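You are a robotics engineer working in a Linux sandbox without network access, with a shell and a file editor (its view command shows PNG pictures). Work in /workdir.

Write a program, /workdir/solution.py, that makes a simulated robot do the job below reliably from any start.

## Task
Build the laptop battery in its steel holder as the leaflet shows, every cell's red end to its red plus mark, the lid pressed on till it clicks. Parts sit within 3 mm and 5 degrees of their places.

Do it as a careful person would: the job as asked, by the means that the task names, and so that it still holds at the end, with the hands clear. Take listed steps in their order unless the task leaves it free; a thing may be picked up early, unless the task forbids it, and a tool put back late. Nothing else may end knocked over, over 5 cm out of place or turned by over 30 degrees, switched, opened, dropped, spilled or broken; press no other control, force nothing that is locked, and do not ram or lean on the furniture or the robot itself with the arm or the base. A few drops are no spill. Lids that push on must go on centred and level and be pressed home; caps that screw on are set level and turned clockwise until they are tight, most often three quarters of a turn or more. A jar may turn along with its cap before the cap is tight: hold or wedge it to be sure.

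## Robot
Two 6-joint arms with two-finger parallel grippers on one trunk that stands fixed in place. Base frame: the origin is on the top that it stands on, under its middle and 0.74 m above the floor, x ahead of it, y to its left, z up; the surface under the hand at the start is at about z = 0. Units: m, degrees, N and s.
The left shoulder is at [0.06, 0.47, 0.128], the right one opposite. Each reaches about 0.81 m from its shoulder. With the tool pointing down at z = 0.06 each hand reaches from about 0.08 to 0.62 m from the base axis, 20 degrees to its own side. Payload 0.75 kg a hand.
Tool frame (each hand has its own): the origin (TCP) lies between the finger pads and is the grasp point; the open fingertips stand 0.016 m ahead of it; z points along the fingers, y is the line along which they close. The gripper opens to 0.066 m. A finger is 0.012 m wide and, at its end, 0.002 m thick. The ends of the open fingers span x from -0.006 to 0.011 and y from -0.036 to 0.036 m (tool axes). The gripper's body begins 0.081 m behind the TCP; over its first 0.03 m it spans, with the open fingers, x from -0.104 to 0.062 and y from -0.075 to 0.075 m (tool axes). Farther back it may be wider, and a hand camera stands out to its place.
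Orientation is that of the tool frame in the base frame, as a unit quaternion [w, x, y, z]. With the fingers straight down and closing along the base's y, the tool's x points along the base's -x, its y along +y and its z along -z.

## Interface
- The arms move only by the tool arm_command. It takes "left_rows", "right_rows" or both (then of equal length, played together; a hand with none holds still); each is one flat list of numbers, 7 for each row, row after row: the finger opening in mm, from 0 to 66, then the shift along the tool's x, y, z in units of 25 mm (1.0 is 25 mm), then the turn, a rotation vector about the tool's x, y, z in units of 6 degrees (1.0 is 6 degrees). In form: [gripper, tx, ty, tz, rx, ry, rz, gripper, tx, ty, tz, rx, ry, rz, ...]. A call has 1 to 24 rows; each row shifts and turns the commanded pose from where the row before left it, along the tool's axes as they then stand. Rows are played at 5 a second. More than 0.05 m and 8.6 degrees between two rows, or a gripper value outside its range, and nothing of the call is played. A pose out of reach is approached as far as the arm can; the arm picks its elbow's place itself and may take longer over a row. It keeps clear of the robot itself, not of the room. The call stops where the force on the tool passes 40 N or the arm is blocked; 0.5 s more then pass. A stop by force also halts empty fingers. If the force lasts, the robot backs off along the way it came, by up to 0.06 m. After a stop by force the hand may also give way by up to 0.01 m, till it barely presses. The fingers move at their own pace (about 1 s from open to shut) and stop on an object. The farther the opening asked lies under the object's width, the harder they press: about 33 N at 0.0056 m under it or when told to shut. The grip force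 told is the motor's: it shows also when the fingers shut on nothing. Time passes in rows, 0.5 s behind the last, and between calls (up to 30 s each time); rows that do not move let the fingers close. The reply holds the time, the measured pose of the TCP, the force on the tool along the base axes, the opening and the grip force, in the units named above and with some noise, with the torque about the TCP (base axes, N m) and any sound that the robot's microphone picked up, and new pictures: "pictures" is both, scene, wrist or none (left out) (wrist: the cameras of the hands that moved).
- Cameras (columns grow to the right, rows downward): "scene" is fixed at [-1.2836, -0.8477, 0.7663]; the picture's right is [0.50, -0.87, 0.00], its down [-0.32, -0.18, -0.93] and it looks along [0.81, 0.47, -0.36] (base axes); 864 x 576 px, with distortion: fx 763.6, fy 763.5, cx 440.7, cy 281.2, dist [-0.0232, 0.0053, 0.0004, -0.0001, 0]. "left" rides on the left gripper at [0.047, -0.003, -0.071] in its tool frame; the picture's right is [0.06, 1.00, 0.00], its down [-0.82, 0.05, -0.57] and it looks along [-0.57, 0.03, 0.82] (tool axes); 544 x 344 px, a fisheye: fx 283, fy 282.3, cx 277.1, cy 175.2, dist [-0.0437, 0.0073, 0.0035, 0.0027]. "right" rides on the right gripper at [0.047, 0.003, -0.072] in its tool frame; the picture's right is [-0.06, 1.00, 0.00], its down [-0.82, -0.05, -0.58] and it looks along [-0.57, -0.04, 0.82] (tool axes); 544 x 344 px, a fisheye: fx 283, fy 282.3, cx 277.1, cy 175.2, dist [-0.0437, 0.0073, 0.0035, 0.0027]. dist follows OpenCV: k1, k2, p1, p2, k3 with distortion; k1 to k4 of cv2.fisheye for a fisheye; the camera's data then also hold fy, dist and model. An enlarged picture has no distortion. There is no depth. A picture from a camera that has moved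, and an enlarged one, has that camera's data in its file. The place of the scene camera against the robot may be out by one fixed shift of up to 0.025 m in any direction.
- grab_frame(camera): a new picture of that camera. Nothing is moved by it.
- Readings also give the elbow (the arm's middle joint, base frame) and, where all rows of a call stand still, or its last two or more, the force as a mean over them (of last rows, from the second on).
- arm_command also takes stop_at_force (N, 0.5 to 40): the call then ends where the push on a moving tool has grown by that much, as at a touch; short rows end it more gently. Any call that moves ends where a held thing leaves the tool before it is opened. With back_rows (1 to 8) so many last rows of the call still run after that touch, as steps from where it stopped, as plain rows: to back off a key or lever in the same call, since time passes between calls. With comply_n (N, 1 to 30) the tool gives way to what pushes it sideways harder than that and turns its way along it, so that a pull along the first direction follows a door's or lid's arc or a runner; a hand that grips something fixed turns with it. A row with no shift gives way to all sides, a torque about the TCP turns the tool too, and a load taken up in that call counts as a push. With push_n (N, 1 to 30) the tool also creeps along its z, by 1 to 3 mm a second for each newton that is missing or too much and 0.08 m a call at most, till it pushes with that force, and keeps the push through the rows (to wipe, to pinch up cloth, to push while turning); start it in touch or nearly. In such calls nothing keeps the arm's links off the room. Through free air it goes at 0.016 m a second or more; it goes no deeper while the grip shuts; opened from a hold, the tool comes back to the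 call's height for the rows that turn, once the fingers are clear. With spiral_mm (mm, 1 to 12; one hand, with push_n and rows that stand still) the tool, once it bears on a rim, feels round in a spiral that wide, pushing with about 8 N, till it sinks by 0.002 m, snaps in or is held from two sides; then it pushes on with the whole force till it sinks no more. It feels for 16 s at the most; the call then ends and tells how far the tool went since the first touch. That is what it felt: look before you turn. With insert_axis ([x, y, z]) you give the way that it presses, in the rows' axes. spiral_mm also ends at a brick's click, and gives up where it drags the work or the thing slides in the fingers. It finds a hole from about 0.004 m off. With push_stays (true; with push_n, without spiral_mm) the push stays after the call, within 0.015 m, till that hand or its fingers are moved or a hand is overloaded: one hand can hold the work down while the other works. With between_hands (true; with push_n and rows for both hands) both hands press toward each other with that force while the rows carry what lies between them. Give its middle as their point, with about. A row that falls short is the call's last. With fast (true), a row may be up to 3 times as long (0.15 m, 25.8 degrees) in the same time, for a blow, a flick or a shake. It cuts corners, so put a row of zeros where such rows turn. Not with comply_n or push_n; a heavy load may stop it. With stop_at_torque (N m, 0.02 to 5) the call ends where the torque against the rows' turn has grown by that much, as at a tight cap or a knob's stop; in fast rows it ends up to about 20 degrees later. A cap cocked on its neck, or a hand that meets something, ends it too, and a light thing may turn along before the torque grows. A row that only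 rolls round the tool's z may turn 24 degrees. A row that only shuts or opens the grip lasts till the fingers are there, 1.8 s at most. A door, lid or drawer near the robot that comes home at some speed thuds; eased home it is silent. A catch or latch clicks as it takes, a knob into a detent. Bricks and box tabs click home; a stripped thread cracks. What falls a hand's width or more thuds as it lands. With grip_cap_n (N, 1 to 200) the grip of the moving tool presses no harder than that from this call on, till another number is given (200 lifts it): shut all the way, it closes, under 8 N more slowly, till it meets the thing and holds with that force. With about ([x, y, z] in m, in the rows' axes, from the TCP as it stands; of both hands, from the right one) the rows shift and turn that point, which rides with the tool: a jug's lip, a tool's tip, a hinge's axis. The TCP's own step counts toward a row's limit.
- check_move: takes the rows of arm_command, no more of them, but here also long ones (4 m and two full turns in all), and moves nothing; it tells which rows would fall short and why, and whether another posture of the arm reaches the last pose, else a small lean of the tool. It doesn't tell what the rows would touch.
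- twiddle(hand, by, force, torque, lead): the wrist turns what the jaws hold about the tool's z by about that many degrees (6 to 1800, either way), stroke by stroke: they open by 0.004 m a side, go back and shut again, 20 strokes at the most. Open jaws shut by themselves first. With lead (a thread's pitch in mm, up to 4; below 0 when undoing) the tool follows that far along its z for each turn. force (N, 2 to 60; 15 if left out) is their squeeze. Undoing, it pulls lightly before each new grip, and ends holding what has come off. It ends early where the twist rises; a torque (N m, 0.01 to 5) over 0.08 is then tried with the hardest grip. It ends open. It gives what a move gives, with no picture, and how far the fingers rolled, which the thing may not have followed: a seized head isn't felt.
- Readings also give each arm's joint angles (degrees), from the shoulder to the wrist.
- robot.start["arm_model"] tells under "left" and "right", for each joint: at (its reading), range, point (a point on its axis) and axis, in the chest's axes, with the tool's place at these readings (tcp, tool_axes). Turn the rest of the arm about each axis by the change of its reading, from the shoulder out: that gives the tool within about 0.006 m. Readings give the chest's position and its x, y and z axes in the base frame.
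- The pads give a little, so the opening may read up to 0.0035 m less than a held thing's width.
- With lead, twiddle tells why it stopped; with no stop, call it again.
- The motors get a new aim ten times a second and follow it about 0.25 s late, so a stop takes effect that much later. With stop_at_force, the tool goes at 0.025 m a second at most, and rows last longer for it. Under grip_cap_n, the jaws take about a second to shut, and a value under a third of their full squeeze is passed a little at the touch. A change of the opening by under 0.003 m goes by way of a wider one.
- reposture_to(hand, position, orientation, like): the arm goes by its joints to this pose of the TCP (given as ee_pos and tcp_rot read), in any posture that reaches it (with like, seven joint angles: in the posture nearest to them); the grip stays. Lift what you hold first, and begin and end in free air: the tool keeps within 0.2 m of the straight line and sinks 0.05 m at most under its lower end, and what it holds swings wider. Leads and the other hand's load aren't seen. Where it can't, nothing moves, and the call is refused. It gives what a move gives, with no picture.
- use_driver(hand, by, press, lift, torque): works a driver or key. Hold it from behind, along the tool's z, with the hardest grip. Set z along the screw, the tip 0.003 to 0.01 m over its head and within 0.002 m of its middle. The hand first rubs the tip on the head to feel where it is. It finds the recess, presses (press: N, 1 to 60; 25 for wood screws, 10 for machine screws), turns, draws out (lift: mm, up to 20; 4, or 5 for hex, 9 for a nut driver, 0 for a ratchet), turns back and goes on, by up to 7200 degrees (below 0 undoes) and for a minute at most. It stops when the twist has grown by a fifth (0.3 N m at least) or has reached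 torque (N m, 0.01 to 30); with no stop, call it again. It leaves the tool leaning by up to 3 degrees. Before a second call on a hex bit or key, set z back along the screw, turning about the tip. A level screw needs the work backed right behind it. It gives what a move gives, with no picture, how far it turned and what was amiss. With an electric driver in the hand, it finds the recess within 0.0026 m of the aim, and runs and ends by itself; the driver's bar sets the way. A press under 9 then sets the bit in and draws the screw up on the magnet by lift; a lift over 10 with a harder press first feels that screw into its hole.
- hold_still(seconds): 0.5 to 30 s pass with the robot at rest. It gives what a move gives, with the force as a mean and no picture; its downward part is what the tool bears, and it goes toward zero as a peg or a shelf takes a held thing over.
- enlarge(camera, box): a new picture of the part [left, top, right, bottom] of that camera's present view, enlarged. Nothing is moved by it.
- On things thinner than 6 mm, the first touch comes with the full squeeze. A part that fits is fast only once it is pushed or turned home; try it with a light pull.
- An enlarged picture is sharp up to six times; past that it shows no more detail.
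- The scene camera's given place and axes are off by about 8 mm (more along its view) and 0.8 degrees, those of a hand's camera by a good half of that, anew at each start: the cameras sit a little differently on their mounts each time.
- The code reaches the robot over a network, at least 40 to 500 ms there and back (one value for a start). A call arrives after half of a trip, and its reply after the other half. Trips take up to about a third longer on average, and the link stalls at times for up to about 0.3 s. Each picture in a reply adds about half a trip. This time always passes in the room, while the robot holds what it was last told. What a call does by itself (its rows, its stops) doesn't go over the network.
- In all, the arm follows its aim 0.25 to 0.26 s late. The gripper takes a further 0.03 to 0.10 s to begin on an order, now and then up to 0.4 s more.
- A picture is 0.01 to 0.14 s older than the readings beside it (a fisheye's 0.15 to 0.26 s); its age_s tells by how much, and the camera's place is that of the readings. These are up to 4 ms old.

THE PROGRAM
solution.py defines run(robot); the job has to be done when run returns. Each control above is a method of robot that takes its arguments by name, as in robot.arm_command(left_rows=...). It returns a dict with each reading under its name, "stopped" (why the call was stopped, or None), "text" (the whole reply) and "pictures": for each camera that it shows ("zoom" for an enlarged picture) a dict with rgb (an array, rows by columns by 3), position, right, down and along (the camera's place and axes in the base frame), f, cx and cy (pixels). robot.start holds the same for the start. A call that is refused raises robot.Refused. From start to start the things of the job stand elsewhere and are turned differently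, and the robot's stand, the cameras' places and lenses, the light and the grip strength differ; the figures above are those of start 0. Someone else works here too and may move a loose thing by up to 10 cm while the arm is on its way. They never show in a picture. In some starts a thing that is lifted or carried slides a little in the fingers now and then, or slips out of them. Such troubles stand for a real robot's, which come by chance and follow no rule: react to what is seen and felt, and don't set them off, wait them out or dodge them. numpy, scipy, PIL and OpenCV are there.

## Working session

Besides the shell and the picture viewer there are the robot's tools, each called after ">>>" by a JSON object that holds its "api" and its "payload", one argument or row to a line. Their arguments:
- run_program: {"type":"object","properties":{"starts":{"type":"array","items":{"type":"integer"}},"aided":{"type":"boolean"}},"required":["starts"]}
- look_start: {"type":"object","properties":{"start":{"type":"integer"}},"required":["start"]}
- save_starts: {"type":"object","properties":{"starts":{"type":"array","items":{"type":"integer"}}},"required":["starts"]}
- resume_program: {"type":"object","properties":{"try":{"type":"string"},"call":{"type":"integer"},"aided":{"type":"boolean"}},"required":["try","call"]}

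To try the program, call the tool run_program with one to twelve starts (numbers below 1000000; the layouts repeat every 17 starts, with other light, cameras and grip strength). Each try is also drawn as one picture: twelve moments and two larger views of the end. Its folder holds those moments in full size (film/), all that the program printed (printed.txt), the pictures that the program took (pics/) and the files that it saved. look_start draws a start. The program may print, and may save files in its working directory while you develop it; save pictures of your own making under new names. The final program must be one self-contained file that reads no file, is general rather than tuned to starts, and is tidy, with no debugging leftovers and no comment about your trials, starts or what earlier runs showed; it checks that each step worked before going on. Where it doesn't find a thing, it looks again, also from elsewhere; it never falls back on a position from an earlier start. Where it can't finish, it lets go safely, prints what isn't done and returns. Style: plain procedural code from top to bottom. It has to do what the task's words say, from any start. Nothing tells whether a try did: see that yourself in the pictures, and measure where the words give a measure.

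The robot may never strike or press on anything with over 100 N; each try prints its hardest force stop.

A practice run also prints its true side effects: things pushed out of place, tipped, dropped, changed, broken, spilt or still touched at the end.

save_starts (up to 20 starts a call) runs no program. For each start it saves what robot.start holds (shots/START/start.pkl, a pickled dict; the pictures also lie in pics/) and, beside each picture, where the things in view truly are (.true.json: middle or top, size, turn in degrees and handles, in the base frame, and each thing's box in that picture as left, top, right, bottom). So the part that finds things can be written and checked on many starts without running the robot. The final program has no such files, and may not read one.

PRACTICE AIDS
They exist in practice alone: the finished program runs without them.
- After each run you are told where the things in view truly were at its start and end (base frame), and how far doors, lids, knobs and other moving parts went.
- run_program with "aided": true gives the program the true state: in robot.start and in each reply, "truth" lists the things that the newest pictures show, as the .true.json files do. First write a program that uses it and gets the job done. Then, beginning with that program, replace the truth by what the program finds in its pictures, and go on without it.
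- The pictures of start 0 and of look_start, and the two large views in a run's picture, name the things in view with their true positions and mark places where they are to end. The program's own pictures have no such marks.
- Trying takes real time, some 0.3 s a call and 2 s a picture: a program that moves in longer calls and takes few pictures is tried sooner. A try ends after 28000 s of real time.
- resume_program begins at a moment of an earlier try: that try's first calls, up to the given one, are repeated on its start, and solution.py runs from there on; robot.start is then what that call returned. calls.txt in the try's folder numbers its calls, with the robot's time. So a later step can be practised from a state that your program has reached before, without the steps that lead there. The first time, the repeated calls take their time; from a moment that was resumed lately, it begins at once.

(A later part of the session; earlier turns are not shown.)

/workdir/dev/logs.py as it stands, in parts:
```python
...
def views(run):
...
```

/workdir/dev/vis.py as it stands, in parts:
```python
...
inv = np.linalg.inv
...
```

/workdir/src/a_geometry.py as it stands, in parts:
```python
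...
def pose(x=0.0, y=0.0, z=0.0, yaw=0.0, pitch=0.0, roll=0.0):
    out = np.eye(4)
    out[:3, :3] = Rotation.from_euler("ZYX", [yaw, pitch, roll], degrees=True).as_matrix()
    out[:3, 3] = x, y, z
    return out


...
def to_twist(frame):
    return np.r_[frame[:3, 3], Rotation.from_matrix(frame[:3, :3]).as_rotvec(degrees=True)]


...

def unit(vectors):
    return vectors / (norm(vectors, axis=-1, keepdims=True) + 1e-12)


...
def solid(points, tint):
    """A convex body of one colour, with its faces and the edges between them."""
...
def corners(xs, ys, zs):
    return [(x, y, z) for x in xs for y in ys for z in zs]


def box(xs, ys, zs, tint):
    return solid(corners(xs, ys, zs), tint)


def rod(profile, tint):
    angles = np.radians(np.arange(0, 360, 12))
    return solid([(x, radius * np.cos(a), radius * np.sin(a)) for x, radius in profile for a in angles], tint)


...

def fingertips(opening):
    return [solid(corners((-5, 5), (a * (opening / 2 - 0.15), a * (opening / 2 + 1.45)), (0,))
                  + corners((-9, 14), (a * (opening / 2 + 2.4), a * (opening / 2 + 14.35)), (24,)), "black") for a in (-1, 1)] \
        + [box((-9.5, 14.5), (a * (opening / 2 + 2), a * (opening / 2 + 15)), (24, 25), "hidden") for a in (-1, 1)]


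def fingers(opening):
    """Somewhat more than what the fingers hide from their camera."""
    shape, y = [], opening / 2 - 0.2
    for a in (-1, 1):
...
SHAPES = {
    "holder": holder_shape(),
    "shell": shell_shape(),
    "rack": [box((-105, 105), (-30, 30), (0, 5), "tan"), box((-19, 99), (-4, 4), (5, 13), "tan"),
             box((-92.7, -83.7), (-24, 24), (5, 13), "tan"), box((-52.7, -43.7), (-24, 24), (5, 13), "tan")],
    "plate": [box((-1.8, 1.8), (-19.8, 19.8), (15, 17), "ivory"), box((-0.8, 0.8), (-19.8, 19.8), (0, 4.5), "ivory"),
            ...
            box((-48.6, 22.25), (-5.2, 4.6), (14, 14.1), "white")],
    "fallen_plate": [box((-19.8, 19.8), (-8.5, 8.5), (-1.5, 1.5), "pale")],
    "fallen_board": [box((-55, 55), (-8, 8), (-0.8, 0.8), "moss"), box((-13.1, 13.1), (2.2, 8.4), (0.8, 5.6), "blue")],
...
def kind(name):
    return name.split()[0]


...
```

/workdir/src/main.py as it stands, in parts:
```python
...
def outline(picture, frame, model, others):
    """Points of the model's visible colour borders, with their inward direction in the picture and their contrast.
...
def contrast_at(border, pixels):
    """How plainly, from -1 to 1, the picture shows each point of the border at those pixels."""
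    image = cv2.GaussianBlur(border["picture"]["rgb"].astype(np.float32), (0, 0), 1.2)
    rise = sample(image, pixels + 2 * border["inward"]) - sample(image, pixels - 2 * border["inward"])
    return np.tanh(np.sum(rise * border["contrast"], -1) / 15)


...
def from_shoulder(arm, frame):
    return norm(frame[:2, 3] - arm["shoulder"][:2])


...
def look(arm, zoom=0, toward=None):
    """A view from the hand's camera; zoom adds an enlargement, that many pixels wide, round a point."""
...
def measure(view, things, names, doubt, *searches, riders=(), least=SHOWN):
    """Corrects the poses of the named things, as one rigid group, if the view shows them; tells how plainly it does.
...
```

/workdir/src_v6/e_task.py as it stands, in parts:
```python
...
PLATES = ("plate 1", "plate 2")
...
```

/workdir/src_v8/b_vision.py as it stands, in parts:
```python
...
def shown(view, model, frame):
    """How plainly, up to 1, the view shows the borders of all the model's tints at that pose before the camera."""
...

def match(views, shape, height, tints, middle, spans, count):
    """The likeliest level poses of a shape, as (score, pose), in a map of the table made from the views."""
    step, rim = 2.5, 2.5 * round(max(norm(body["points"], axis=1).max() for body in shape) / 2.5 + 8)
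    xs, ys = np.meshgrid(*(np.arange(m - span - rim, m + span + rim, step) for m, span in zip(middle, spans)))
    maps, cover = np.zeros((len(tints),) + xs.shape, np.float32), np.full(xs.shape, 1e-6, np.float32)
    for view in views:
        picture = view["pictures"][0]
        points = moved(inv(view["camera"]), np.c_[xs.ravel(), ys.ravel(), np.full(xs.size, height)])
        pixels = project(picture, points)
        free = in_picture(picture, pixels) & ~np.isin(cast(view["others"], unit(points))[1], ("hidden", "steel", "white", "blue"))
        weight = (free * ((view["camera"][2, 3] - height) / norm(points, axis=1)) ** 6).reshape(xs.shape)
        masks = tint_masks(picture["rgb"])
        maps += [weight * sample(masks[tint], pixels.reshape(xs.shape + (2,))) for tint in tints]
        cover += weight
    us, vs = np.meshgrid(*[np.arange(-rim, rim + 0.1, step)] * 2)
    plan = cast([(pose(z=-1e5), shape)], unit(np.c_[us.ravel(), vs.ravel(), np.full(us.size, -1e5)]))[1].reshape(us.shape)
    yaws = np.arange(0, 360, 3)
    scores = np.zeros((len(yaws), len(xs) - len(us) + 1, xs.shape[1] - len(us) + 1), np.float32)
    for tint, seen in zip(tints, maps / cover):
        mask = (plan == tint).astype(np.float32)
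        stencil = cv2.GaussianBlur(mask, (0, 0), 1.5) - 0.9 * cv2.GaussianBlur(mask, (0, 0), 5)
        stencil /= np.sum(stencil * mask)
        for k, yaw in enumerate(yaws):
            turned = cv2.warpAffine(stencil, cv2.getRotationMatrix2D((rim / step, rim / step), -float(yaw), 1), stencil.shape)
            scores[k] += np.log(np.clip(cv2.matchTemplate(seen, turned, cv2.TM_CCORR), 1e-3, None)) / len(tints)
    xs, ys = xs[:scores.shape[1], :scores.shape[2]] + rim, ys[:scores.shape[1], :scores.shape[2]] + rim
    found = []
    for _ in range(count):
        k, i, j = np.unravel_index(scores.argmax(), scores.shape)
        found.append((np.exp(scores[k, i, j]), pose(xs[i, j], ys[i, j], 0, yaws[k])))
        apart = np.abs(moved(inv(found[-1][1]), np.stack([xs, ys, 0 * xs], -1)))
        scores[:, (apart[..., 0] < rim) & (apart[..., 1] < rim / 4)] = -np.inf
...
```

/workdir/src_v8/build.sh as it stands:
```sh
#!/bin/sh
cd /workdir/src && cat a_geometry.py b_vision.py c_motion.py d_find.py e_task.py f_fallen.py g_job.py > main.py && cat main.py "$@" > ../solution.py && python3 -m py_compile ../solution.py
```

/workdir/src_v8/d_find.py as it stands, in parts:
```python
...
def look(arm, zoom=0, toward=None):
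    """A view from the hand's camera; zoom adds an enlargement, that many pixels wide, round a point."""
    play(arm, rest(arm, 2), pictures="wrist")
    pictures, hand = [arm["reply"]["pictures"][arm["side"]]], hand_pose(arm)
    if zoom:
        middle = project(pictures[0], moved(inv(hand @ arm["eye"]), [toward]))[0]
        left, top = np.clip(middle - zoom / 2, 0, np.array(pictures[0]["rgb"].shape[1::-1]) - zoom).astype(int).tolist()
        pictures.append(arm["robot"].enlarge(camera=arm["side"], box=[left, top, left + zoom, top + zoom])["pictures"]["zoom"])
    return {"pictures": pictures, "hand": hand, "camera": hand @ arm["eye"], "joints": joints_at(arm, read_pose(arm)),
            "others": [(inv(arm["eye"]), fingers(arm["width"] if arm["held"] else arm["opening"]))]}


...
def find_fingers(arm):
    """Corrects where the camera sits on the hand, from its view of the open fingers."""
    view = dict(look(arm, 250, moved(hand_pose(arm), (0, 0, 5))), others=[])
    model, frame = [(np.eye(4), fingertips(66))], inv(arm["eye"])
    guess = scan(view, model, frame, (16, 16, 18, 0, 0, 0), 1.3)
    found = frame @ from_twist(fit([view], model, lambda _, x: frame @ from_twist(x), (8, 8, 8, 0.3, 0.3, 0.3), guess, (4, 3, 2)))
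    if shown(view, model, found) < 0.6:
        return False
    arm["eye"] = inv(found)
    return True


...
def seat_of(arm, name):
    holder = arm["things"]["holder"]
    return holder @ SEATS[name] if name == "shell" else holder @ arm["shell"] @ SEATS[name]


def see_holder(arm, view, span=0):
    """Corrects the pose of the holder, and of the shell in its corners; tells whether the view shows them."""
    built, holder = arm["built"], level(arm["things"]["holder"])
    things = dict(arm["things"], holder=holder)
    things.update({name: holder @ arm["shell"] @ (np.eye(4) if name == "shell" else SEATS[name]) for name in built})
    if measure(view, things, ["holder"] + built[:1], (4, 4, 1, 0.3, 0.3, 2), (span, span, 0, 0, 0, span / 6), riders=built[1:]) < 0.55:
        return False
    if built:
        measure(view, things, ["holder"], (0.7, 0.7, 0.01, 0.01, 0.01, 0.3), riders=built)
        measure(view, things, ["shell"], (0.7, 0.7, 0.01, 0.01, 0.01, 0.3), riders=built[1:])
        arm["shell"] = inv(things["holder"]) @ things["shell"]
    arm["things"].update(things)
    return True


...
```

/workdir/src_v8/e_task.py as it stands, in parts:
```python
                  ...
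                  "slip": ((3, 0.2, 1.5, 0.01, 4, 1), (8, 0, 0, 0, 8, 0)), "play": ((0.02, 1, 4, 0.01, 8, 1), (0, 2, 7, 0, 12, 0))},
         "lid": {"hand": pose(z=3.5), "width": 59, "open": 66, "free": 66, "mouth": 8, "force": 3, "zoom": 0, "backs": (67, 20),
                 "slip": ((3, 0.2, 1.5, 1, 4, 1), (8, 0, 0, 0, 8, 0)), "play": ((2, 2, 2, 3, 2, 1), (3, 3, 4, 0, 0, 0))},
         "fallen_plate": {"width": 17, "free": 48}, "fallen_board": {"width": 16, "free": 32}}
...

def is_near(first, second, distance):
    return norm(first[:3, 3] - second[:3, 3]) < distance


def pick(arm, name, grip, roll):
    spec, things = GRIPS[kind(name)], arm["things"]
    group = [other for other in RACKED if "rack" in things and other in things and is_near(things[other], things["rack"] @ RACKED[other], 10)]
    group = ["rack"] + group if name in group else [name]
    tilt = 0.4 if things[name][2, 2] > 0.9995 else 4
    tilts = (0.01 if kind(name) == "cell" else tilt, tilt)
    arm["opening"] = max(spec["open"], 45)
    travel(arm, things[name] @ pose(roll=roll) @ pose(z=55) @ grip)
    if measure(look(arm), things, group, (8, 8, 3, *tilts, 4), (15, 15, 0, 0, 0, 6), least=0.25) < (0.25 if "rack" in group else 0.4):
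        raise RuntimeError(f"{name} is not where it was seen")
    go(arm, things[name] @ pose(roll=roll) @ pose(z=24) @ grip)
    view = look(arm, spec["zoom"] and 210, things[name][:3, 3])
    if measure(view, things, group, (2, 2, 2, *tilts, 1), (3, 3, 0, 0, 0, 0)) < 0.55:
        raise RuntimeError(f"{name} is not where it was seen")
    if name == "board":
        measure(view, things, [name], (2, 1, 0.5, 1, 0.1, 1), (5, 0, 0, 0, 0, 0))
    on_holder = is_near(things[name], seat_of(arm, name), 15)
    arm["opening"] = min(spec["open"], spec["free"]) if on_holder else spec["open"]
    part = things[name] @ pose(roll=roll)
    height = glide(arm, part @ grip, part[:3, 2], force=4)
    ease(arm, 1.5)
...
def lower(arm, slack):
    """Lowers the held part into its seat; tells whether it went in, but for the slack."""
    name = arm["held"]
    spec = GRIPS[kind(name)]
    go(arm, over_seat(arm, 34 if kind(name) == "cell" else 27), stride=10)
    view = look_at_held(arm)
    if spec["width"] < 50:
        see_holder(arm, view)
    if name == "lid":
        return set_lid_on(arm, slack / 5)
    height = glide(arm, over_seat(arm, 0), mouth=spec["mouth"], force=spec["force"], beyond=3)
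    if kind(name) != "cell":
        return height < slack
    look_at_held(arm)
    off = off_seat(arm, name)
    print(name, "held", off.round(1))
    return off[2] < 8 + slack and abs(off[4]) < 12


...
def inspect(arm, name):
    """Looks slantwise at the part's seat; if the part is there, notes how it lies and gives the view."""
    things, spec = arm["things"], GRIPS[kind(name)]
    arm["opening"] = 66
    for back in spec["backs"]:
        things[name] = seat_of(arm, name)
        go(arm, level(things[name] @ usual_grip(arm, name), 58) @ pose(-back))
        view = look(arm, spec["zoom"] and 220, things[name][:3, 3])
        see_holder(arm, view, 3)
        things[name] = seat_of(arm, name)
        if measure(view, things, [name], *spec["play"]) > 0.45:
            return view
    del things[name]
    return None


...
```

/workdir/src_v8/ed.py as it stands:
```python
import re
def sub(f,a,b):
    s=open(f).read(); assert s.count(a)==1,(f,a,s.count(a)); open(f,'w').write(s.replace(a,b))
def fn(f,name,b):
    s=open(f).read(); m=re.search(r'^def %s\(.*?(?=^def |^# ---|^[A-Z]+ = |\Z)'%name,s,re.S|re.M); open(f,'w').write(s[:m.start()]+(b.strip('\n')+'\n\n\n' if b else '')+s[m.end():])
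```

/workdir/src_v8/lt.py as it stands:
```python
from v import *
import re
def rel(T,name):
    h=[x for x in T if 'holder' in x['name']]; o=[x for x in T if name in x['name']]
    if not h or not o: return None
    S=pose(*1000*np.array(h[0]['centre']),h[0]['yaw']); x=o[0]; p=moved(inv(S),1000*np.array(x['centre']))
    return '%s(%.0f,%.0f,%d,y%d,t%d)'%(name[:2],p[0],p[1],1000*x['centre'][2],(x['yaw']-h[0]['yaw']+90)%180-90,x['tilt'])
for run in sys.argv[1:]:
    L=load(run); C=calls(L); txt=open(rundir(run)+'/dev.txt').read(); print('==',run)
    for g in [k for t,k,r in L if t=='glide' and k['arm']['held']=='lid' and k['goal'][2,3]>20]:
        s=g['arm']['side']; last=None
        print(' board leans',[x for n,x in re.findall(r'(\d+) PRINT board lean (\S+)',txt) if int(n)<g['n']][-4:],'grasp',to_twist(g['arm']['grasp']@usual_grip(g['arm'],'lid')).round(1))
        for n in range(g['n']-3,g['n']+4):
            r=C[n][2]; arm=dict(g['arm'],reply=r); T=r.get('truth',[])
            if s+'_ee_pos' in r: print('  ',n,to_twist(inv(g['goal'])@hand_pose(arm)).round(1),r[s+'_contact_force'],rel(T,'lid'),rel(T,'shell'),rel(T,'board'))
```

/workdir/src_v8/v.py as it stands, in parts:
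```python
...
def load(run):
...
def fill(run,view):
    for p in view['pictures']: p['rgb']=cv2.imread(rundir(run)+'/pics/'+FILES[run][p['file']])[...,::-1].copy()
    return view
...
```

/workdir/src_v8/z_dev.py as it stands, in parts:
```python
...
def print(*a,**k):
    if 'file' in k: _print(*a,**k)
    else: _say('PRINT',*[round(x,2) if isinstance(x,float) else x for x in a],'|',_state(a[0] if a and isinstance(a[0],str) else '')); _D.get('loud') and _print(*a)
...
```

```bash
cd /workdir/src; python3 - <<'E'
from ed import *
fn('a_geometry.py','fingertips','''
def fingertips(opening):
    shape, y = [], opening / 2
    for a in (-1, 1):
        shape.append(solid(corners((-5, 5), (a * (y - 0.15), a * (y + 1.45)), (0,))
                           + corners((-9, 14), (a * (y + 2.4), a * (y + 14.35)), (24,)), "black"))
        shape.append(box((-9.5, 14.5), (a * (y + 2), a * (y + 15)), (24, 25), "hidden"))
    return shape
''')
sub('a_geometry.py','''    "fallen_plate": [box''','''    "mast": [rod(((0, 50), (55, 50), (130, 35)), "hidden")],
    "fallen_plate": [box''')
sub('d_find.py','''    if shown(view, model, found) < 0.6:''','''    if shown(view, model, found) < 0.8:''')
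sub('d_find.py','''fingers(arm["width"] if arm["held"] else arm["opening"]))]}''','''fingers(arm["width"] if arm["held"] else arm["opening"])),
                       (inv(hand @ arm["eye"]) @ pose(pitch=-90), SHAPES["mast"])]}''')
sub('b_vision.py','''def match(views, shape, height, tints, middle, spans, count):
    """The likeliest level poses of a shape, as (score, pose), in a map of the table made from the views."""
    step, rim = 2.5, 2.5 * round(max(norm(body["points"], axis=1).max() for body in shape) / 2.5 + 8)
    xs, ys = np.meshgrid(*(np.arange(m - span - rim, m + span + rim, step) for m, span in zip(middle, spans)))
    maps, cover''','''def tint_maps(views, tints, xs, ys, height):
    """How much of each tint the views show at the points of a level grid."""
    maps, cover''')
sub('b_vision.py','''        cover += weight
''','''        cover += weight
    return maps / cover


def match(views, shape, height, tints, middle, spans, count, earlier=()):
    """The likeliest level poses of a shape, as (score, pose), in a map of what the views show and the earlier ones did not."""
    step, rim = 2.5, 2.5 * round(max(norm(body["points"], axis=1).max() for body in shape) / 2.5 + 8)
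    xs, ys = np.meshgrid(*(np.arange(m - span - rim, m + span + rim, step) for m, span in zip(middle, spans)))
    maps = [np.maximum(new - cv2.dilate(old, np.ones((3, 3))), 0)
            for new, old in zip(tint_maps(views, tints, xs, ys, height), tint_maps(earlier, tints, xs, ys, height))]
''')
sub('b_vision.py','zip(tints, maps / cover)','zip(tints, maps)')
E
./build.sh; cat > fm.py <<'E'
from v import *
ims=[]
for d in sorted(sum([glob.glob('../runs/0%s_*'%a) for a in sys.argv[1:]],[])):
    run='%d:%s'%(int(d[8:11]),d.split('start')[1]); L=load(run); first={}; T=None; seen=set()
    for t,k,r in L:
        if isinstance(r,dict) and 'truth' in r: T=r['truth']
        if t!='match' or len(k['views'])<5: continue
        s=k['views'][0]['pictures'][0]['file'].split('_')[1]; first.setdefault(s,k['views'])
        if k['args'][1]!=('pale',): continue
        P=[(1000*np.array(x['centre']),x['tilt']) for x in T if 'plate' in x['name'] and x['tilt']>30]
        if not P or (tuple(P[0][0]//10),s) in seen: continue
        seen.add((tuple(P[0][0]//10),s))
        V=[fill(run,v) for v in k['views']]; B=[fill(run,v) for v in first[s]]; out=[]
        for b in ((),B):
            f=match(V,SHAPES['fallen_plate'],*k['args'][:4],4,b)
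            out.append(' '.join('%.2f%s'%(sc,'*' if norm(p[:2,3]-P[0][0][:2])<22 else '') for sc,p in f))
        print(run,s[0],P[0][0].astype(int),P[0][1],' | '.join(out),[(int(p[0,3]),int(p[1,3])) for sc,p in f if sc>.15 and norm(p[:2,3]-P[0][0][:2])>22])
E
python3 -W ignore fm.py 38 40 43
```

```text
38:17 r [ 142 -121    2] 81 0.46* 0.44 0.32 0.27 | 0.38* 0.18* 0.14* 0.12* []
38:17 r [   3 -222    2] 90 0.78* 0.48 0.31* 0.30 | 0.51* 0.21* 0.20* 0.15 [(16, -245)]
38:17 r [   5 -220    2] 90 0.79* 0.46 0.33 0.29* | 0.47* 0.19* 0.16* 0.15 [(199, -40)]
38:18 l [ 59 175   2] 90 0.86* 0.37* 0.36* 0.31 | 0.84* 0.35* 0.35* 0.25 [(34, 187)]
38:18 l [ 81 217   2] 90 0.92* 0.35* 0.35 0.32 | 0.87* 0.33* 0.31* 0.28* []
38:19 r [ 201 -172    5] 111 0.69 0.50 0.45 0.41* | 0.42* 0.17* 0.15 0.14* [(216, -152)]
38:19 l [ 201 -172    5] 111 0.50 0.44 0.34 0.31 | 0.29 0.25 0.20 0.19 [(254, 15), (171, 67), (254, 27), (254, 2)]
38:19 r [ 203 -170    2] 90 0.81* 0.41 0.38 0.33 | 0.79* 0.32* 0.30 0.28* [(224, 100)]
38:19 r [   3 -189    2] 90 0.62* 0.41 0.37 0.33 | 0.55* 0.32 0.28* 0.22* [(224, 100)]
38:20 r [ 180 -197    6] 99 0.85* 0.42* 0.37 0.35* | 0.55* 0.25* 0.21* 0.19 [(199, -185)]
38:20 r [   6 -165    2] 90 0.75* 0.40 0.33 0.32 | 0.64* 0.26* 0.24* 0.20* []
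38:20 r [  87 -111    2] 90 0.82* 0.44 0.34* 0.32 | 0.76* 0.31* 0.30* 0.28* []
40:46 r [201  22  18] 147 0.26 0.19 0.16 0.16 | 0.09 0.07 0.05 0.05 []
40:46 l [201  22  18] 147 0.52 0.46 0.43 0.40 | 0.15 0.13 0.09 0.07 [(174, 67)]
40:47 r [134 -14  25] 85 0.58* 0.27* 0.25* 0.25 | 0.58* 0.27* 0.24* 0.19* []
40:47 r [146 -51  25] 90 0.70* 0.32* 0.31* 0.27 | 0.62* 0.32* 0.27 0.26* [(156, 67)]
40:47 r [  -3 -179    2] 90 0.72* 0.27* 0.26* 0.25 | 0.41* 0.25 0.19* 0.16 [(156, 65), (-13, -200)]
40:47 r [ -1 -90   2] 90 0.48* 0.24 0.19 0.19* | 0.48* 0.24 0.19* 0.18* [(156, 65)]
40:48 r [209  47   2] 90 0.77* 0.39 0.29* 0.28 | 0.70* 0.26* 0.25* 0.19 [(196, 67)]
40:48 r [ 164 -155    9] 180 0.32 0.31 0.27 0.26 | 0.29 0.25 0.19* 0.15 [(176, -182), (131, 45), (201, -40)]
40:48 l [ 164 -155    9] 180 0.81 0.64 0.60 0.60 | 0.16 0.14 0.11 0.11 [(126, 20)]
40:49 r [162  22  16] 90 0.68* 0.32 0.30* 0.27* | 0.68* 0.30* 0.27* 0.26* []
40:49 r [   6 -222    2] 90 0.79* 0.33* 0.32 0.30* | 0.55* 0.31* 0.20 0.17* [(26, -207)]
40:49 r [ 180 -234    2] 90 0.86* 0.36* 0.33 0.33* | 0.89* 0.35* 0.34* 0.27* []
40:49 r [ 155 -183    2] 90 0.83* 0.39* 0.37* 0.33 | 0.77* 0.33* 0.32 0.31* [(139, 70)]
40:50 r [ 211 -186    2] 90 0.84* 0.41 0.34* 0.31* | 0.83* 0.35* 0.33* 0.33 [(189, -190)]
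40:50 r [ 227 -199    4] 107 0.58* 0.35 0.25 0.24* | 0.60* 0.35 0.21* 0.21* [(164, 67)]
40:50 r [   7 -187    2] 90 0.75* 0.37 0.31* 0.29* | 0.59* 0.36 0.36* 0.29* [(164, 67)]
40:50 r [167  18  25] 89 0.82* 0.31* 0.29 0.28* | 0.72* 0.29 0.28* 0.27* [(159, 70)]
40:51 r [ 99 -95   2] 90 0.80* 0.49 0.35* 0.33* | 0.72* 0.30* 0.28* 0.27* []
40:51 r [   4 -221    2] 90 0.74* 0.48 0.28* 0.28* | 0.48* 0.21* 0.19 0.17 [(16, -240), (-8, -242)]
40:51 r [ 170 -188   11] 92 0.64* 0.52 0.33* 0.31 | 0.37* 0.29 0.19* 0.15 [(139, 60), (176, -215)]
43:60 l [187 101   2] 90 0.78* 0.44 0.34 0.32* | 0.77* 0.33* 0.29* 0.29* []
43:67 r [ 177 -207    4] 106 0.82* 0.35* 0.33* 0.29* | 0.53* 0.27* 0.20* 0.19 [(156, -217)]
43:67 r [   7 -202    2] 90 0.73* 0.35 0.31* 0.29 | 0.54* 0.34* 0.24* 0.23* []
43:68 r [ 127 -189    9] 180 0.59 0.35 0.32 0.30 | 0.26 0.11 0.11 0.10 [(196, -32)]
43:68 l [ 127 -189    9] 180 0.42 0.38 0.37 0.34 | 0.13 0.12 0.09 0.08 []
43:69 l [204 119   2] 90 0.87* 0.35 0.35 0.33 | 0.84* 0.34 0.32 0.30 [(171, -90), (181, 125), (196, 140)]
43:74 r [ 183 -240    4] 85 0.82* 0.35* 0.34* 0.29 | 0.74* 0.33* 0.29* 0.24* []
43:74 r [   0 -203    2] 90 0.77* 0.30* 0.27 0.26 | 0.42* 0.24* 0.22* 0.10 []
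```

```bash
cd /workdir/src; sed "s/x\['tilt'\]>30/x['tilt']>130/; s/match(V,SHAPES\['fallen_plate'\],\*k\['args'\]\[:4\],4,b)/match(V,[box((-20,20),(-3,3),(0,1),'pale')],12,*k['args'][1:4],4,b)/; s/if not P or .*continue/if not P: continue/" fm.py > fm2.py; python3 -W ignore fm2.py 40 43 | head -20
```

```text
40:46 r [201  22  18] 147 0.49 0.23 0.22 0.22 | 0.16 0.10 0.10 0.08 [(144, -65)]
40:46 l [201  22  18] 147 0.62 0.58 0.55 0.54 | 0.21 0.16 0.10 0.08 [(171, 70), (156, 52)]
40:46 r [201  22  18] 147 0.50 0.27 0.26 0.24 | 0.21 0.20 0.17 0.15 [(159, -2), (146, -57), (221, -252), (169, 47)]
40:46 l [201  22  18] 147 0.63 0.51 0.50 0.50 | 0.35 0.16 0.11 0.10 [(171, 70), (154, 50)]
40:46 r [201  22  18] 147 0.55 0.23 0.23 0.22 | 0.21 0.16 0.13 0.10 [(221, -252), (144, -62)]
40:46 l [201  22  18] 147 0.62 0.56 0.53 0.51 | 0.34 0.20 0.13 0.12 [(169, 65), (154, 50)]
40:48 r [ 164 -155    9] 180 0.40 0.40 0.38 0.37 | 0.38 0.35 0.33* 0.22 [(179, -182), (131, 42), (201, -42)]
40:48 l [ 164 -155    9] 180 0.93 0.86 0.79 0.78 | 0.28 0.25 0.25 0.21 [(124, 20), (139, 77), (174, -15), (189, -55)]
40:48 r [ 164 -155    9] 180 0.42 0.39 0.34* 0.33 | 0.40 0.36 0.31* 0.20 [(179, -182), (131, 42), (166, -195)]
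40:48 l [ 164 -155    9] 180 0.93 0.82 0.80 0.77 | 0.26 0.24 0.21 0.17 [(124, 20), (141, 72), (174, -15), (159, 25)]
40:48 r [ 164 -155    9] 180 0.41 0.40 0.39 0.32 | 0.40 0.36 0.31* 0.19 [(174, -182), (131, 42), (201, -42)]
40:48 l [ 164 -155    9] 180 0.93 0.83 0.79 0.78 | 0.28 0.17 0.16 0.15 [(129, 22), (141, 72), (139, 40)]
43:68 r [ 127 -189    9] 180 0.85 0.53 0.42 0.39 | 0.43 0.25 0.16 0.13 [(194, -30), (184, 10), (206, -40)]
43:68 r [ 127 -189    9] 180 0.69 0.45 0.39 0.39 | 0.34 0.22 0.15 0.14 [(196, -42), (184, 7), (189, -52)]
43:68 l [ 127 -189    9] 180 0.58 0.50 0.45 0.44 | 0.18 0.18 0.12 0.11 [(204, -120), (146, 95)]
43:68 r [ 127 -189    9] 180 0.52 0.46 0.38 0.37 | 0.36 0.19 0.13* 0.13 [(196, -42), (184, 7)]
43:68 l [ 127 -189    9] 180 0.58 0.53 0.51 0.47 | 0.20 0.17 0.12 0.11 [(204, -120), (146, 95)]
43:68 r [ 127 -189    9] 180 0.78 0.42 0.39 0.38 | 0.31 0.18 0.15* 0.14 [(194, -35), (181, 10)]
43:68 l [ 127 -189    9] 180 0.73 0.55 0.54 0.50 | 0.29 0.20 0.18 0.14 [(-18, -112), (204, -120), (146, 95)]
43:68 r [ 127 -189    9] 180 0.96 0.47 0.38 0.37 | 0.37 0.25 0.13 0.12* [(194, -37), (184, 5)]
```

```bash
cd /workdir/src; cp ../src_v8/b_vision.py .; python3 - <<'E'
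from ed import *
# C: wide search along long parts
sub('e_task.py','''    if measure(look(arm), things, group, (8, 8, 3, *tilts, 4), (15, 15, 0, 0, 0, 6), least=0.25) < (0.25 if "rack" in group else 0.4):''',
'''    search = (40 if spec["width"] > 50 else 15, 15, 0, 0, 0, 6)
    if measure(look(arm), things, group, (8, 8, 3, *tilts, 4), search, least=0.25) < (0.25 if "rack" in group else 0.4):''')
E
./build.sh; cat > au.py <<'E'
# score audit by kind of measurement
from v import *
import collections
S=collections.defaultdict(list)
for d in sorted(sum([glob.glob('../runs/0%s_*'%a) for a in sys.argv[1:]],[])):
    run='%d:%s'%(int(d[8:11]),d.split('start')[1])
    for t,k,r in load(run):
        if t=='measure' and k['spans'] and k['spans'][0]!=(9,9,0,0,0,4): S[(kind(k['names'][0]),tuple(np.round(k['spans'][0]).astype(int).tolist()),len(k['view']['pictures']))].append((round(float(r),2),run,k['n']))
for key,v in sorted(S.items()):
    v.sort(); print(key,len(v),'med',v[len(v)//2][0],'p10',v[len(v)//10][0],' '.join('%.2f@%s/%d'%x for x in v[:4]))
E
python3 -W ignore au.py 41 43
```

```text
('board', (3, 0, 0, 0, 0, 0), 2) 92 med 0.8 p10 0.55 0.46@41:57/943 0.47@43:67/1290 0.48@41:58/742 0.49@41:56/1077
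('board', (3, 2, 4, 0, 0, 0), 2) 20 med 0.87 p10 0.85 0.81@43:62/623 0.81@43:69/448 0.85@41:52/326 0.85@41:56/352
('board', (5, 0, 0, 0, 0, 0), 2) 21 med 0.94 p10 0.81 0.62@41:34/252 0.79@43:67/605 0.81@41:54/258 0.84@43:64/532
('board', (8, 0, 0, 0, 0, 0), 1) 21 med 0.88 p10 0.76 0.72@43:62/588 0.76@41:34/274 0.76@43:61/360 0.76@43:69/411
('board', (8, 0, 0, 0, 0, 0), 2) 21 med 0.89 p10 0.79 0.72@43:62/591 0.73@43:69/414 0.79@43:61/363 0.83@41:34/277
('cell', (0, 2, 7, 0, 12, 0), 2) 156 med 0.96 p10 0.94 0.00@41:56/568 0.00@41:56/571 0.77@41:41/832 0.90@43:62/679
('cell', (3, 3, 0, 0, 0, 0), 2) 169 med 0.95 p10 0.93 0.90@41:56/831 0.90@43:61/1213 0.90@43:62/803 0.91@41:52/728
('cell', (8, 0, 0, 0, 8, 0), 1) 160 med 0.8 p10 0.55 0.36@41:57/790 0.45@41:57/668 0.49@41:42/815 0.49@41:55/711
('cell', (8, 0, 0, 0, 8, 0), 2) 326 med 0.87 p10 0.66 0.42@41:57/793 0.47@41:57/671 0.49@41:41/807 0.52@41:42/759
('cell', (15, 15, 0, 0, 0, 6), 1) 169 med 0.99 p10 0.95 0.89@43:74/704 0.90@41:54/884 0.90@41:55/395 0.91@41:42/612
('holder', (0, 0, 0, 0, 0, 0), 1) 170 med 0.93 p10 0.72 0.34@43:65/1814 0.35@43:65/1812 0.35@43:65/1816 0.35@43:65/1818
('holder', (0, 0, 0, 0, 0, 0), 2) 236 med 0.94 p10 0.8 0.55@43:65/722 0.56@43:62/655 0.60@43:61/1237 0.63@43:65/743
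('holder', (3, 3, 0, 0, 0, 0), 1) 89 med 0.99 p10 0.86 0.23@43:63/1696 0.44@41:52/1061 0.54@43:62/1573 0.63@43:64/1164
('holder', (3, 3, 0, 0, 0, 0), 2) 230 med 0.92 p10 0.85 0.28@43:61/1143 0.55@41:34/304 0.57@43:65/973 0.61@43:65/1174
('holder', (12, 12, 12, 0, 0, 0), 1) 14 med 0.97 p10 0.95 0.92@43:61/328 0.95@43:69/314 0.95@43:69/318 0.96@43:60/194
('holder', (14, 14, 0, 0, 0, 2), 1) 514 med 0.97 p10 0.83 0.03@43:62/340 0.04@43:63/166 0.10@43:63/284 0.10@43:63/348
('holder', (14, 14, 0, 0, 0, 2), 2) 263 med 0.96 p10 0.53 0.32@43:65/1683 0.33@43:65/1665 0.35@43:65/1761 0.41@41:34/325
('lid', (3, 3, 0, 0, 0, 0), 1) 54 med 1.0 p10 0.99 0.72@43:62/1526 0.97@41:42/1083 0.99@41:42/1012 0.99@43:61/1319
('lid', (3, 3, 4, 0, 0, 0), 1) 66 med 1.0 p10 0.97 0.83@43:62/1573 0.85@43:64/1820 0.93@41:58/885 0.94@41:41/1167
('lid', (8, 0, 0, 0, 8, 0), 1) 128 med 0.99 p10 0.91 0.65@43:62/1548 0.73@43:62/1550 0.88@43:61/1605 0.88@43:74/1332
('lid', (15, 15, 0, 0, 0, 6), 1) 54 med 1.0 p10 0.99 0.69@43:62/1524 0.98@43:64/1283 0.99@43:61/1317 0.99@43:69/1283
('plate', (0, 9, 0, 0, 0, 0), 1) 44 med 0.8 p10 0.61 0.36@41:54/137 0.37@43:62/527 0.46@43:65/398 0.61@41:54/221
('plate', (0, 9, 0, 0, 0, 0), 2) 52 med 0.7 p10 0.6 0.39@43:62/530 0.57@41:52/157 0.58@41:44/195 0.58@43:62/473
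('plate', (3, 3, 4, 0, 0, 0), 2) 54 med 0.85 p10 0.24 0.19@43:68/661 0.20@43:68/787 0.21@43:68/378 0.22@43:68/491
('rack', (3, 3, 0, 0, 0, 0), 2) 71 med 0.89 p10 0.74 0.57@43:68/817 0.59@43:68/290 0.59@43:68/408 0.59@43:68/691
('rack', (15, 15, 0, 0, 0, 6), 1) 73 med 0.92 p10 0.68 0.27@41:34/223 0.30@43:68/405 0.36@41:34/236 0.39@43:68/518
('shell', (3, 3, 0, 0, 0, 0), 1) 25 med 0.99 p10 0.93 0.03@43:63/528 0.12@41:52/59 0.93@41:38/59 0.95@43:68/59
('shell', (3, 3, 4, 0, 0, 0), 1) 23 med 0.96 p10 0.92 0.87@43:69/107 0.92@41:57/109 0.92@43:62/444 0.94@41:52/126
('shell', (8, 0, 0, 0, 8, 0), 1) 46 med 0.93 p10 0.87 0.85@41:54/80 0.86@41:54/82 0.86@43:74/86 0.87@41:42/79
('shell', (15, 15, 0, 0, 0, 6), 1) 25 med 0.99 p10 0.99 0.97@41:34/56 0.99@41:38/57 0.99@41:41/57 0.99@41:42/56
```

```bash
cd /workdir/src; cat > au2.py <<'E'
from v import *
for d in sorted(sum([glob.glob('../runs/0%s_*'%a) for a in sys.argv[1:]],[])):
    run='%d:%s'%(int(d[8:11]),d.split('start')[1])
    o=['%d:%.2f/%d/%d'%(k['n'],r,k['spans'][0][0],k['view']['pictures'][-1]['f']) for t,k,r in load(run) if t=='measure' and k['spans'] and k['names'][0]=='holder' and r<.68]
    if o: print(run,*o[:9],len(o))
E
python3 -W ignore au2.py 41 43
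```

```text
41:34 304:0.55/3/600 307:0.42/14/549 313:0.42/14/551 319:0.42/14/551 325:0.41/14/551 331:0.42/14/551 337:0.42/14/551 343:0.42/14/550 349:0.42/14/550 19
41:52 1061:0.44/3/283 1063:0.31/14/283 1072:0.68/14/283 3
43:61 1143:0.28/3/603 1237:0.60/0/646 1524:0.68/14/283 3
43:62 340:0.03/14/283 655:0.56/0/651 1573:0.54/3/283 1575:0.17/14/283 1597:0.46/14/283 1619:0.40/14/283 1641:0.29/14/283 1663:0.17/14/283 1685:0.22/14/283 9
43:63 105:0.60/14/283 158:0.54/14/283 166:0.04/14/283 223:0.61/14/283 276:0.46/14/283 284:0.10/14/283 340:0.47/14/283 348:0.10/14/283 403:0.25/14/283 13
43:64 105:0.59/14/283 354:0.51/14/283 616:0.10/14/283 1164:0.63/3/283 4
43:65 105:0.16/14/283 162:0.16/14/283 170:0.14/14/283 705:0.44/14/283 712:0.47/14/283 722:0.55/0/661 743:0.63/0/660 764:0.63/0/660 786:0.65/3/600 43
43:67 626:0.53/14/283 1
43:74 1029:0.50/14/283 1
```

```bash
cd /workdir/src; python3 -W ignore v.py 43:61 1142 1236 43:67 626 43:74 1029 43:64 354 616 43:62 654 41:52 1061 1063
```

```text
(no output)
```

View /workdir/pics/m1.png

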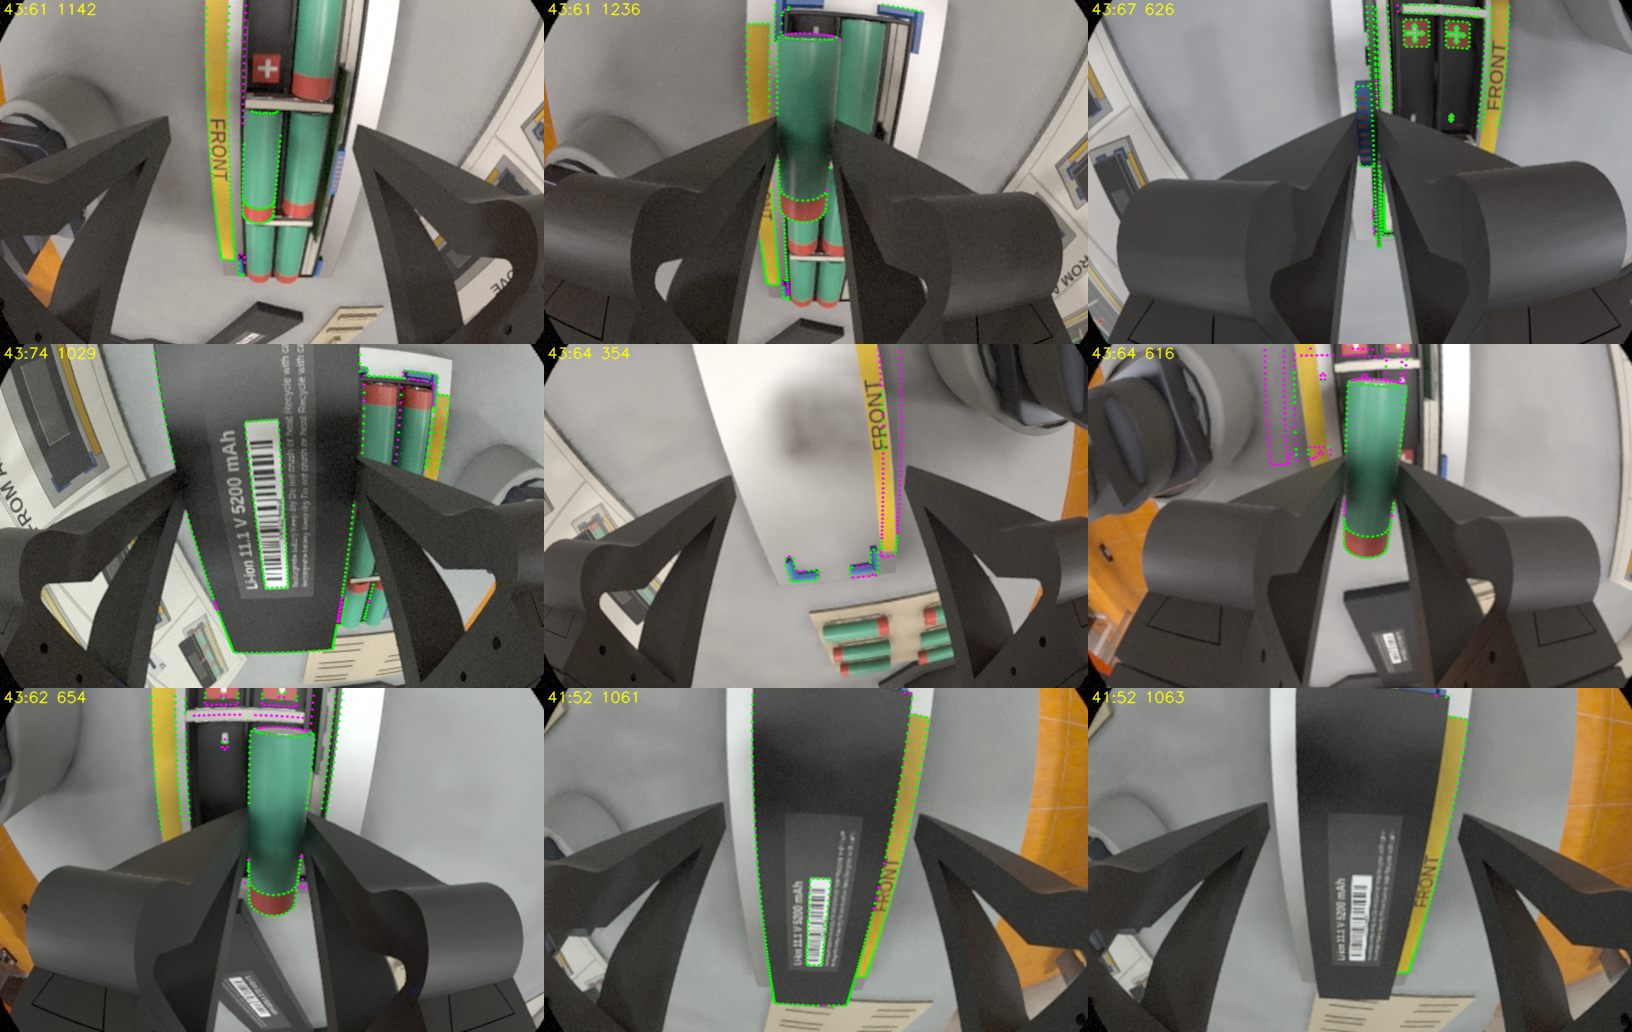

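```bash
cd /workdir/src; cat > au3.py <<'E'
from v import *
import main
def sh(view, model, frame):
    borders = [outline(picture, frame, model, view["others"]) for picture in view["pictures"]]
    borders = [dict(border, plain=contrast_at(border, border["pixels"][None])[0]) for border in borders if len(border["points"]) > 5]
    plain, worth, tints = (np.concatenate([border[key] for border in borders]) for key in ("plain", "worth", "tints"))
    print('   ',[(str(n),int((tints==n).sum()),round(float(np.average(plain[tints == n], weights=worth[tints == n])),2)) for n in np.unique(tints)]); return 0
main.shown=sh
for a in sys.argv[1:]:
    if ':' in a: run=a; L=load(run); continue
    k,r=[(k,r) for t,k,r in L if t=='measure' and k['n']==int(a) and k['names'][0]=='holder'][0]; print(run,a,'%.2f'%r,end='')
    measure(fill(run,k['view']),dict(k['things']),k['names'],k['doubt'],*k['spans'],riders=k['riders'])
E
python3 -W ignore au3.py 43:61 1143 1237 1524 43:67 626 43:74 1029 43:64 354 616 43:62 652 655 41:52 1061 1063 1072 41:34 307 43:65 705
```

```text
43:61 1143 0.28    [('black', 102, -0.22), ('blue', 32, 0.76), ('yellow', 303, 1.0)]
43:61 1237 0.60    [('black', 41, 0.22), ('blue', 84, 0.98), ('yellow', 145, 1.0)]
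43:61 1524 0.68    [('black', 37, 0.33), ('blue', 27, 0.95), ('yellow', 31, 1.0)]
43:67 626 0.53    [('black', 77, 0.39), ('blue', 7, 0.05), ('red', 44, 0.99), ('white', 94, 1.0), ('yellow', 44, 1.0)]
43:74 1029 0.50    [('black', 34, 0.93), ('blue', 29, 0.95), ('white', 7, -0.98), ('yellow', 23, 1.0)]
43:64 354 0.51    [('blue', 42, 0.96), ('yellow', 88, 0.27)]
43:64 616 0.10    [('black', 27, 0.12), ('blue', 3, 0.03), ('red', 22, 0.31), ('white', 17, 0.1), ('yellow', 46, 0.01)]
43:62 652 0.98    [('black', 29, 0.99), ('blue', 10, 0.91), ('red', 12, 0.98), ('white', 30, 1.0), ('yellow', 46, 1.0)]
43:62 655 0.56    [('black', 116, 0.94), ('blue', 2, 0.09), ('red', 100, 0.37), ('white', 156, 0.41), ('yellow', 72, 1.0)]
41:52 1061 0.44    [('blue', 3, -0.0), ('yellow', 112, 1.0)]
41:52 1063 0.31    [('black', 3, 0.85), ('blue', 6, -0.06), ('yellow', 58, 0.92)]
41:52 1072 0.68    [('blue', 15, 0.46), ('yellow', 55, 1.0)]
41:34 307 0.42    [('black', 311, 0.99), ('blue', 17, -0.15), ('red', 168, 0.99), ('white', 306, 0.98), ('yellow', 267, 0.46)]
43:65 705 0.44    [('black', 47, 1.0), ('blue', 14, -0.12), ('red', 31, 0.99), ('white', 49, 0.99), ('yellow', 47, 0.53)]
```

```bash
cd /workdir/src; python3 - <<'E'
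from ed import *
sub('d_find.py','''    if measure(view, things, ["holder"] + built[:1], (4, 4, 1, 0.3, 0.3, 2), (span, span, 0, 0, 0, span / 6), riders=built[1:]) < 0.55:
        return False''','''    search = (span, span, 0, 0, 0, span / 6)
    score = measure(view, things, ["holder"] + built[:1], (4, 4, 1, 0.3, 0.3, 2), search, riders=built[1:], least=0.3)
    if score < (0.3 if is_near(holder, things["holder"], 3) else 0.55):
        return False''')
sub('d_find.py','def see_holder(arm, view, span=0):','def see_holder(arm, view, span=4):')
sub('e_task.py','see_holder(arm, view, 3)','see_holder(arm, view)')
fn('e_task.py','is_near','')
sub('a_geometry.py','''def unit(vectors):''','''def is_near(first, second, distance):
    return norm(first[:3, 3] - second[:3, 3]) < distance


def unit(vectors):''')
sub('e_task.py','''(3, 3, 0, 0, 0, 0)) < 0.55:''','''(3, 3, 0, 0, 0, 0)) < (0.8 if spec["width"] > 50 else 0.55):''')
sub('e_task.py','''"force": 3, "zoom": 0, "backs": (67, 20),
                 "slip": ((3, 0.2, 1.5, 1, 4, 1), (8, 0, 0, 0, 8, 0))''','''"force": 3, "zoom": 0, "backs": (67, 20),
                 "slip": ((3, 0.2, 1.5, 1, 4, 1), (20, 0, 0, 0, 8, 0))''')
E
grep -h "plate . seated" ../runs/04[013]*/dev.txt | sed 's/.*seated//; s/  */ /g' | sort -t']' -k2 -n | tail -8; python3 -W ignore -c "
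import sys; sys.argv[1:]=[]
from lt import *
L=load('43:60')
j=[k for t,k,r in L if t=='note' and isinstance(k,list)][-1]
for a in j: print(a['side'],to_twist(a['things']['holder']).round(),a['errors'],[round(from_shoulder(a,seat_of(a,n)@pose(17*s,34.5))) for n in PLATES for s in (-1,1)])
"; grep "TEXT\|glide" ../runs/043_start60/dev.txt | awk '$1>590' | cut -c1-200 | head
```

```text
 [ 0.1 -0. 1. -0.6 0.4 0.1] 1.2 | (-0,1,z23,t0)
 [-0.3 -0.1 0.8 -1.1 3.2 0.5] 1.2 | (-0,-1,z23,t0)
 [ 0.3 0.6 1.1 -0.4 -2.4 -0.3] 1.3 | (-0,-1,z23,t0)
 [ 0.6 0.6 0.9 -1.4 -1.7 -0.4] 1.4 | (1,-1,z23,t0)
 [-0.5 0.7 1. -0.9 2. 0. ] 1.4 | (-1,-0,z23,t0)
 [-0.2 0.2 1.5 -0.2 1.7 -0.2] 1.7 | (0,1,z23,t0)
 [-0.4 2.3 2.7 0.3 2.3 0.4] 2.8 | (-1,-1,z23,t0)
 [ 0.4 2.4 2.8 -0.3 -1.7 -0.5] 2.9 | (1,-0,z23,t0)
left [160. -57.  -1.  -0.   0. 112.] [ 0.04 -0.08 -0.08 -1.87 -0.26  0.19] [594, 561, 524, 492]
right [166. -56.  -0.  -0.  -0. 112.] [ 0.08  0.12  0.29 -3.12  0.84 -0.73] [368, 395, 427, 456]
597 TEXT None left hand out of reach, approached as far as the arm can: row 1 (row 1: the arm is stretched; short by 0.004 m and 0.0 degrees)
610 TEXT None left hand out of reach, approached as far as the arm can: row 1 (row 1: the arm is stretched; short by 0.003 m and 0.0 degrees)
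621 TEXT None left hand out of reach, approached as far as the arm can: row 1 (row 1: the arm is stretched; short by 0.004 m and 0.0 degrees)
627 TEXT None left hand out of reach, approached as far as the arm can: row 1 (row 1: the arm is stretched; short by 0.004 m and 0.0 degrees)
633 TEXT None left hand out of reach, approached as far as the arm can: row 2 (row 2: the arm is stretched; short by 0.009 m and 0.0 degrees)
639 TEXT None left hand out of reach, approached as far as the arm can: row 1 (row 1: the arm is stretched; short by 0.003 m and 0.0 degrees)
651 TEXT None left hand out of reach, approached as far as the arm can: row 1 (row 1: the arm is stretched; short by 0.003 m and 0.0 degrees)
```

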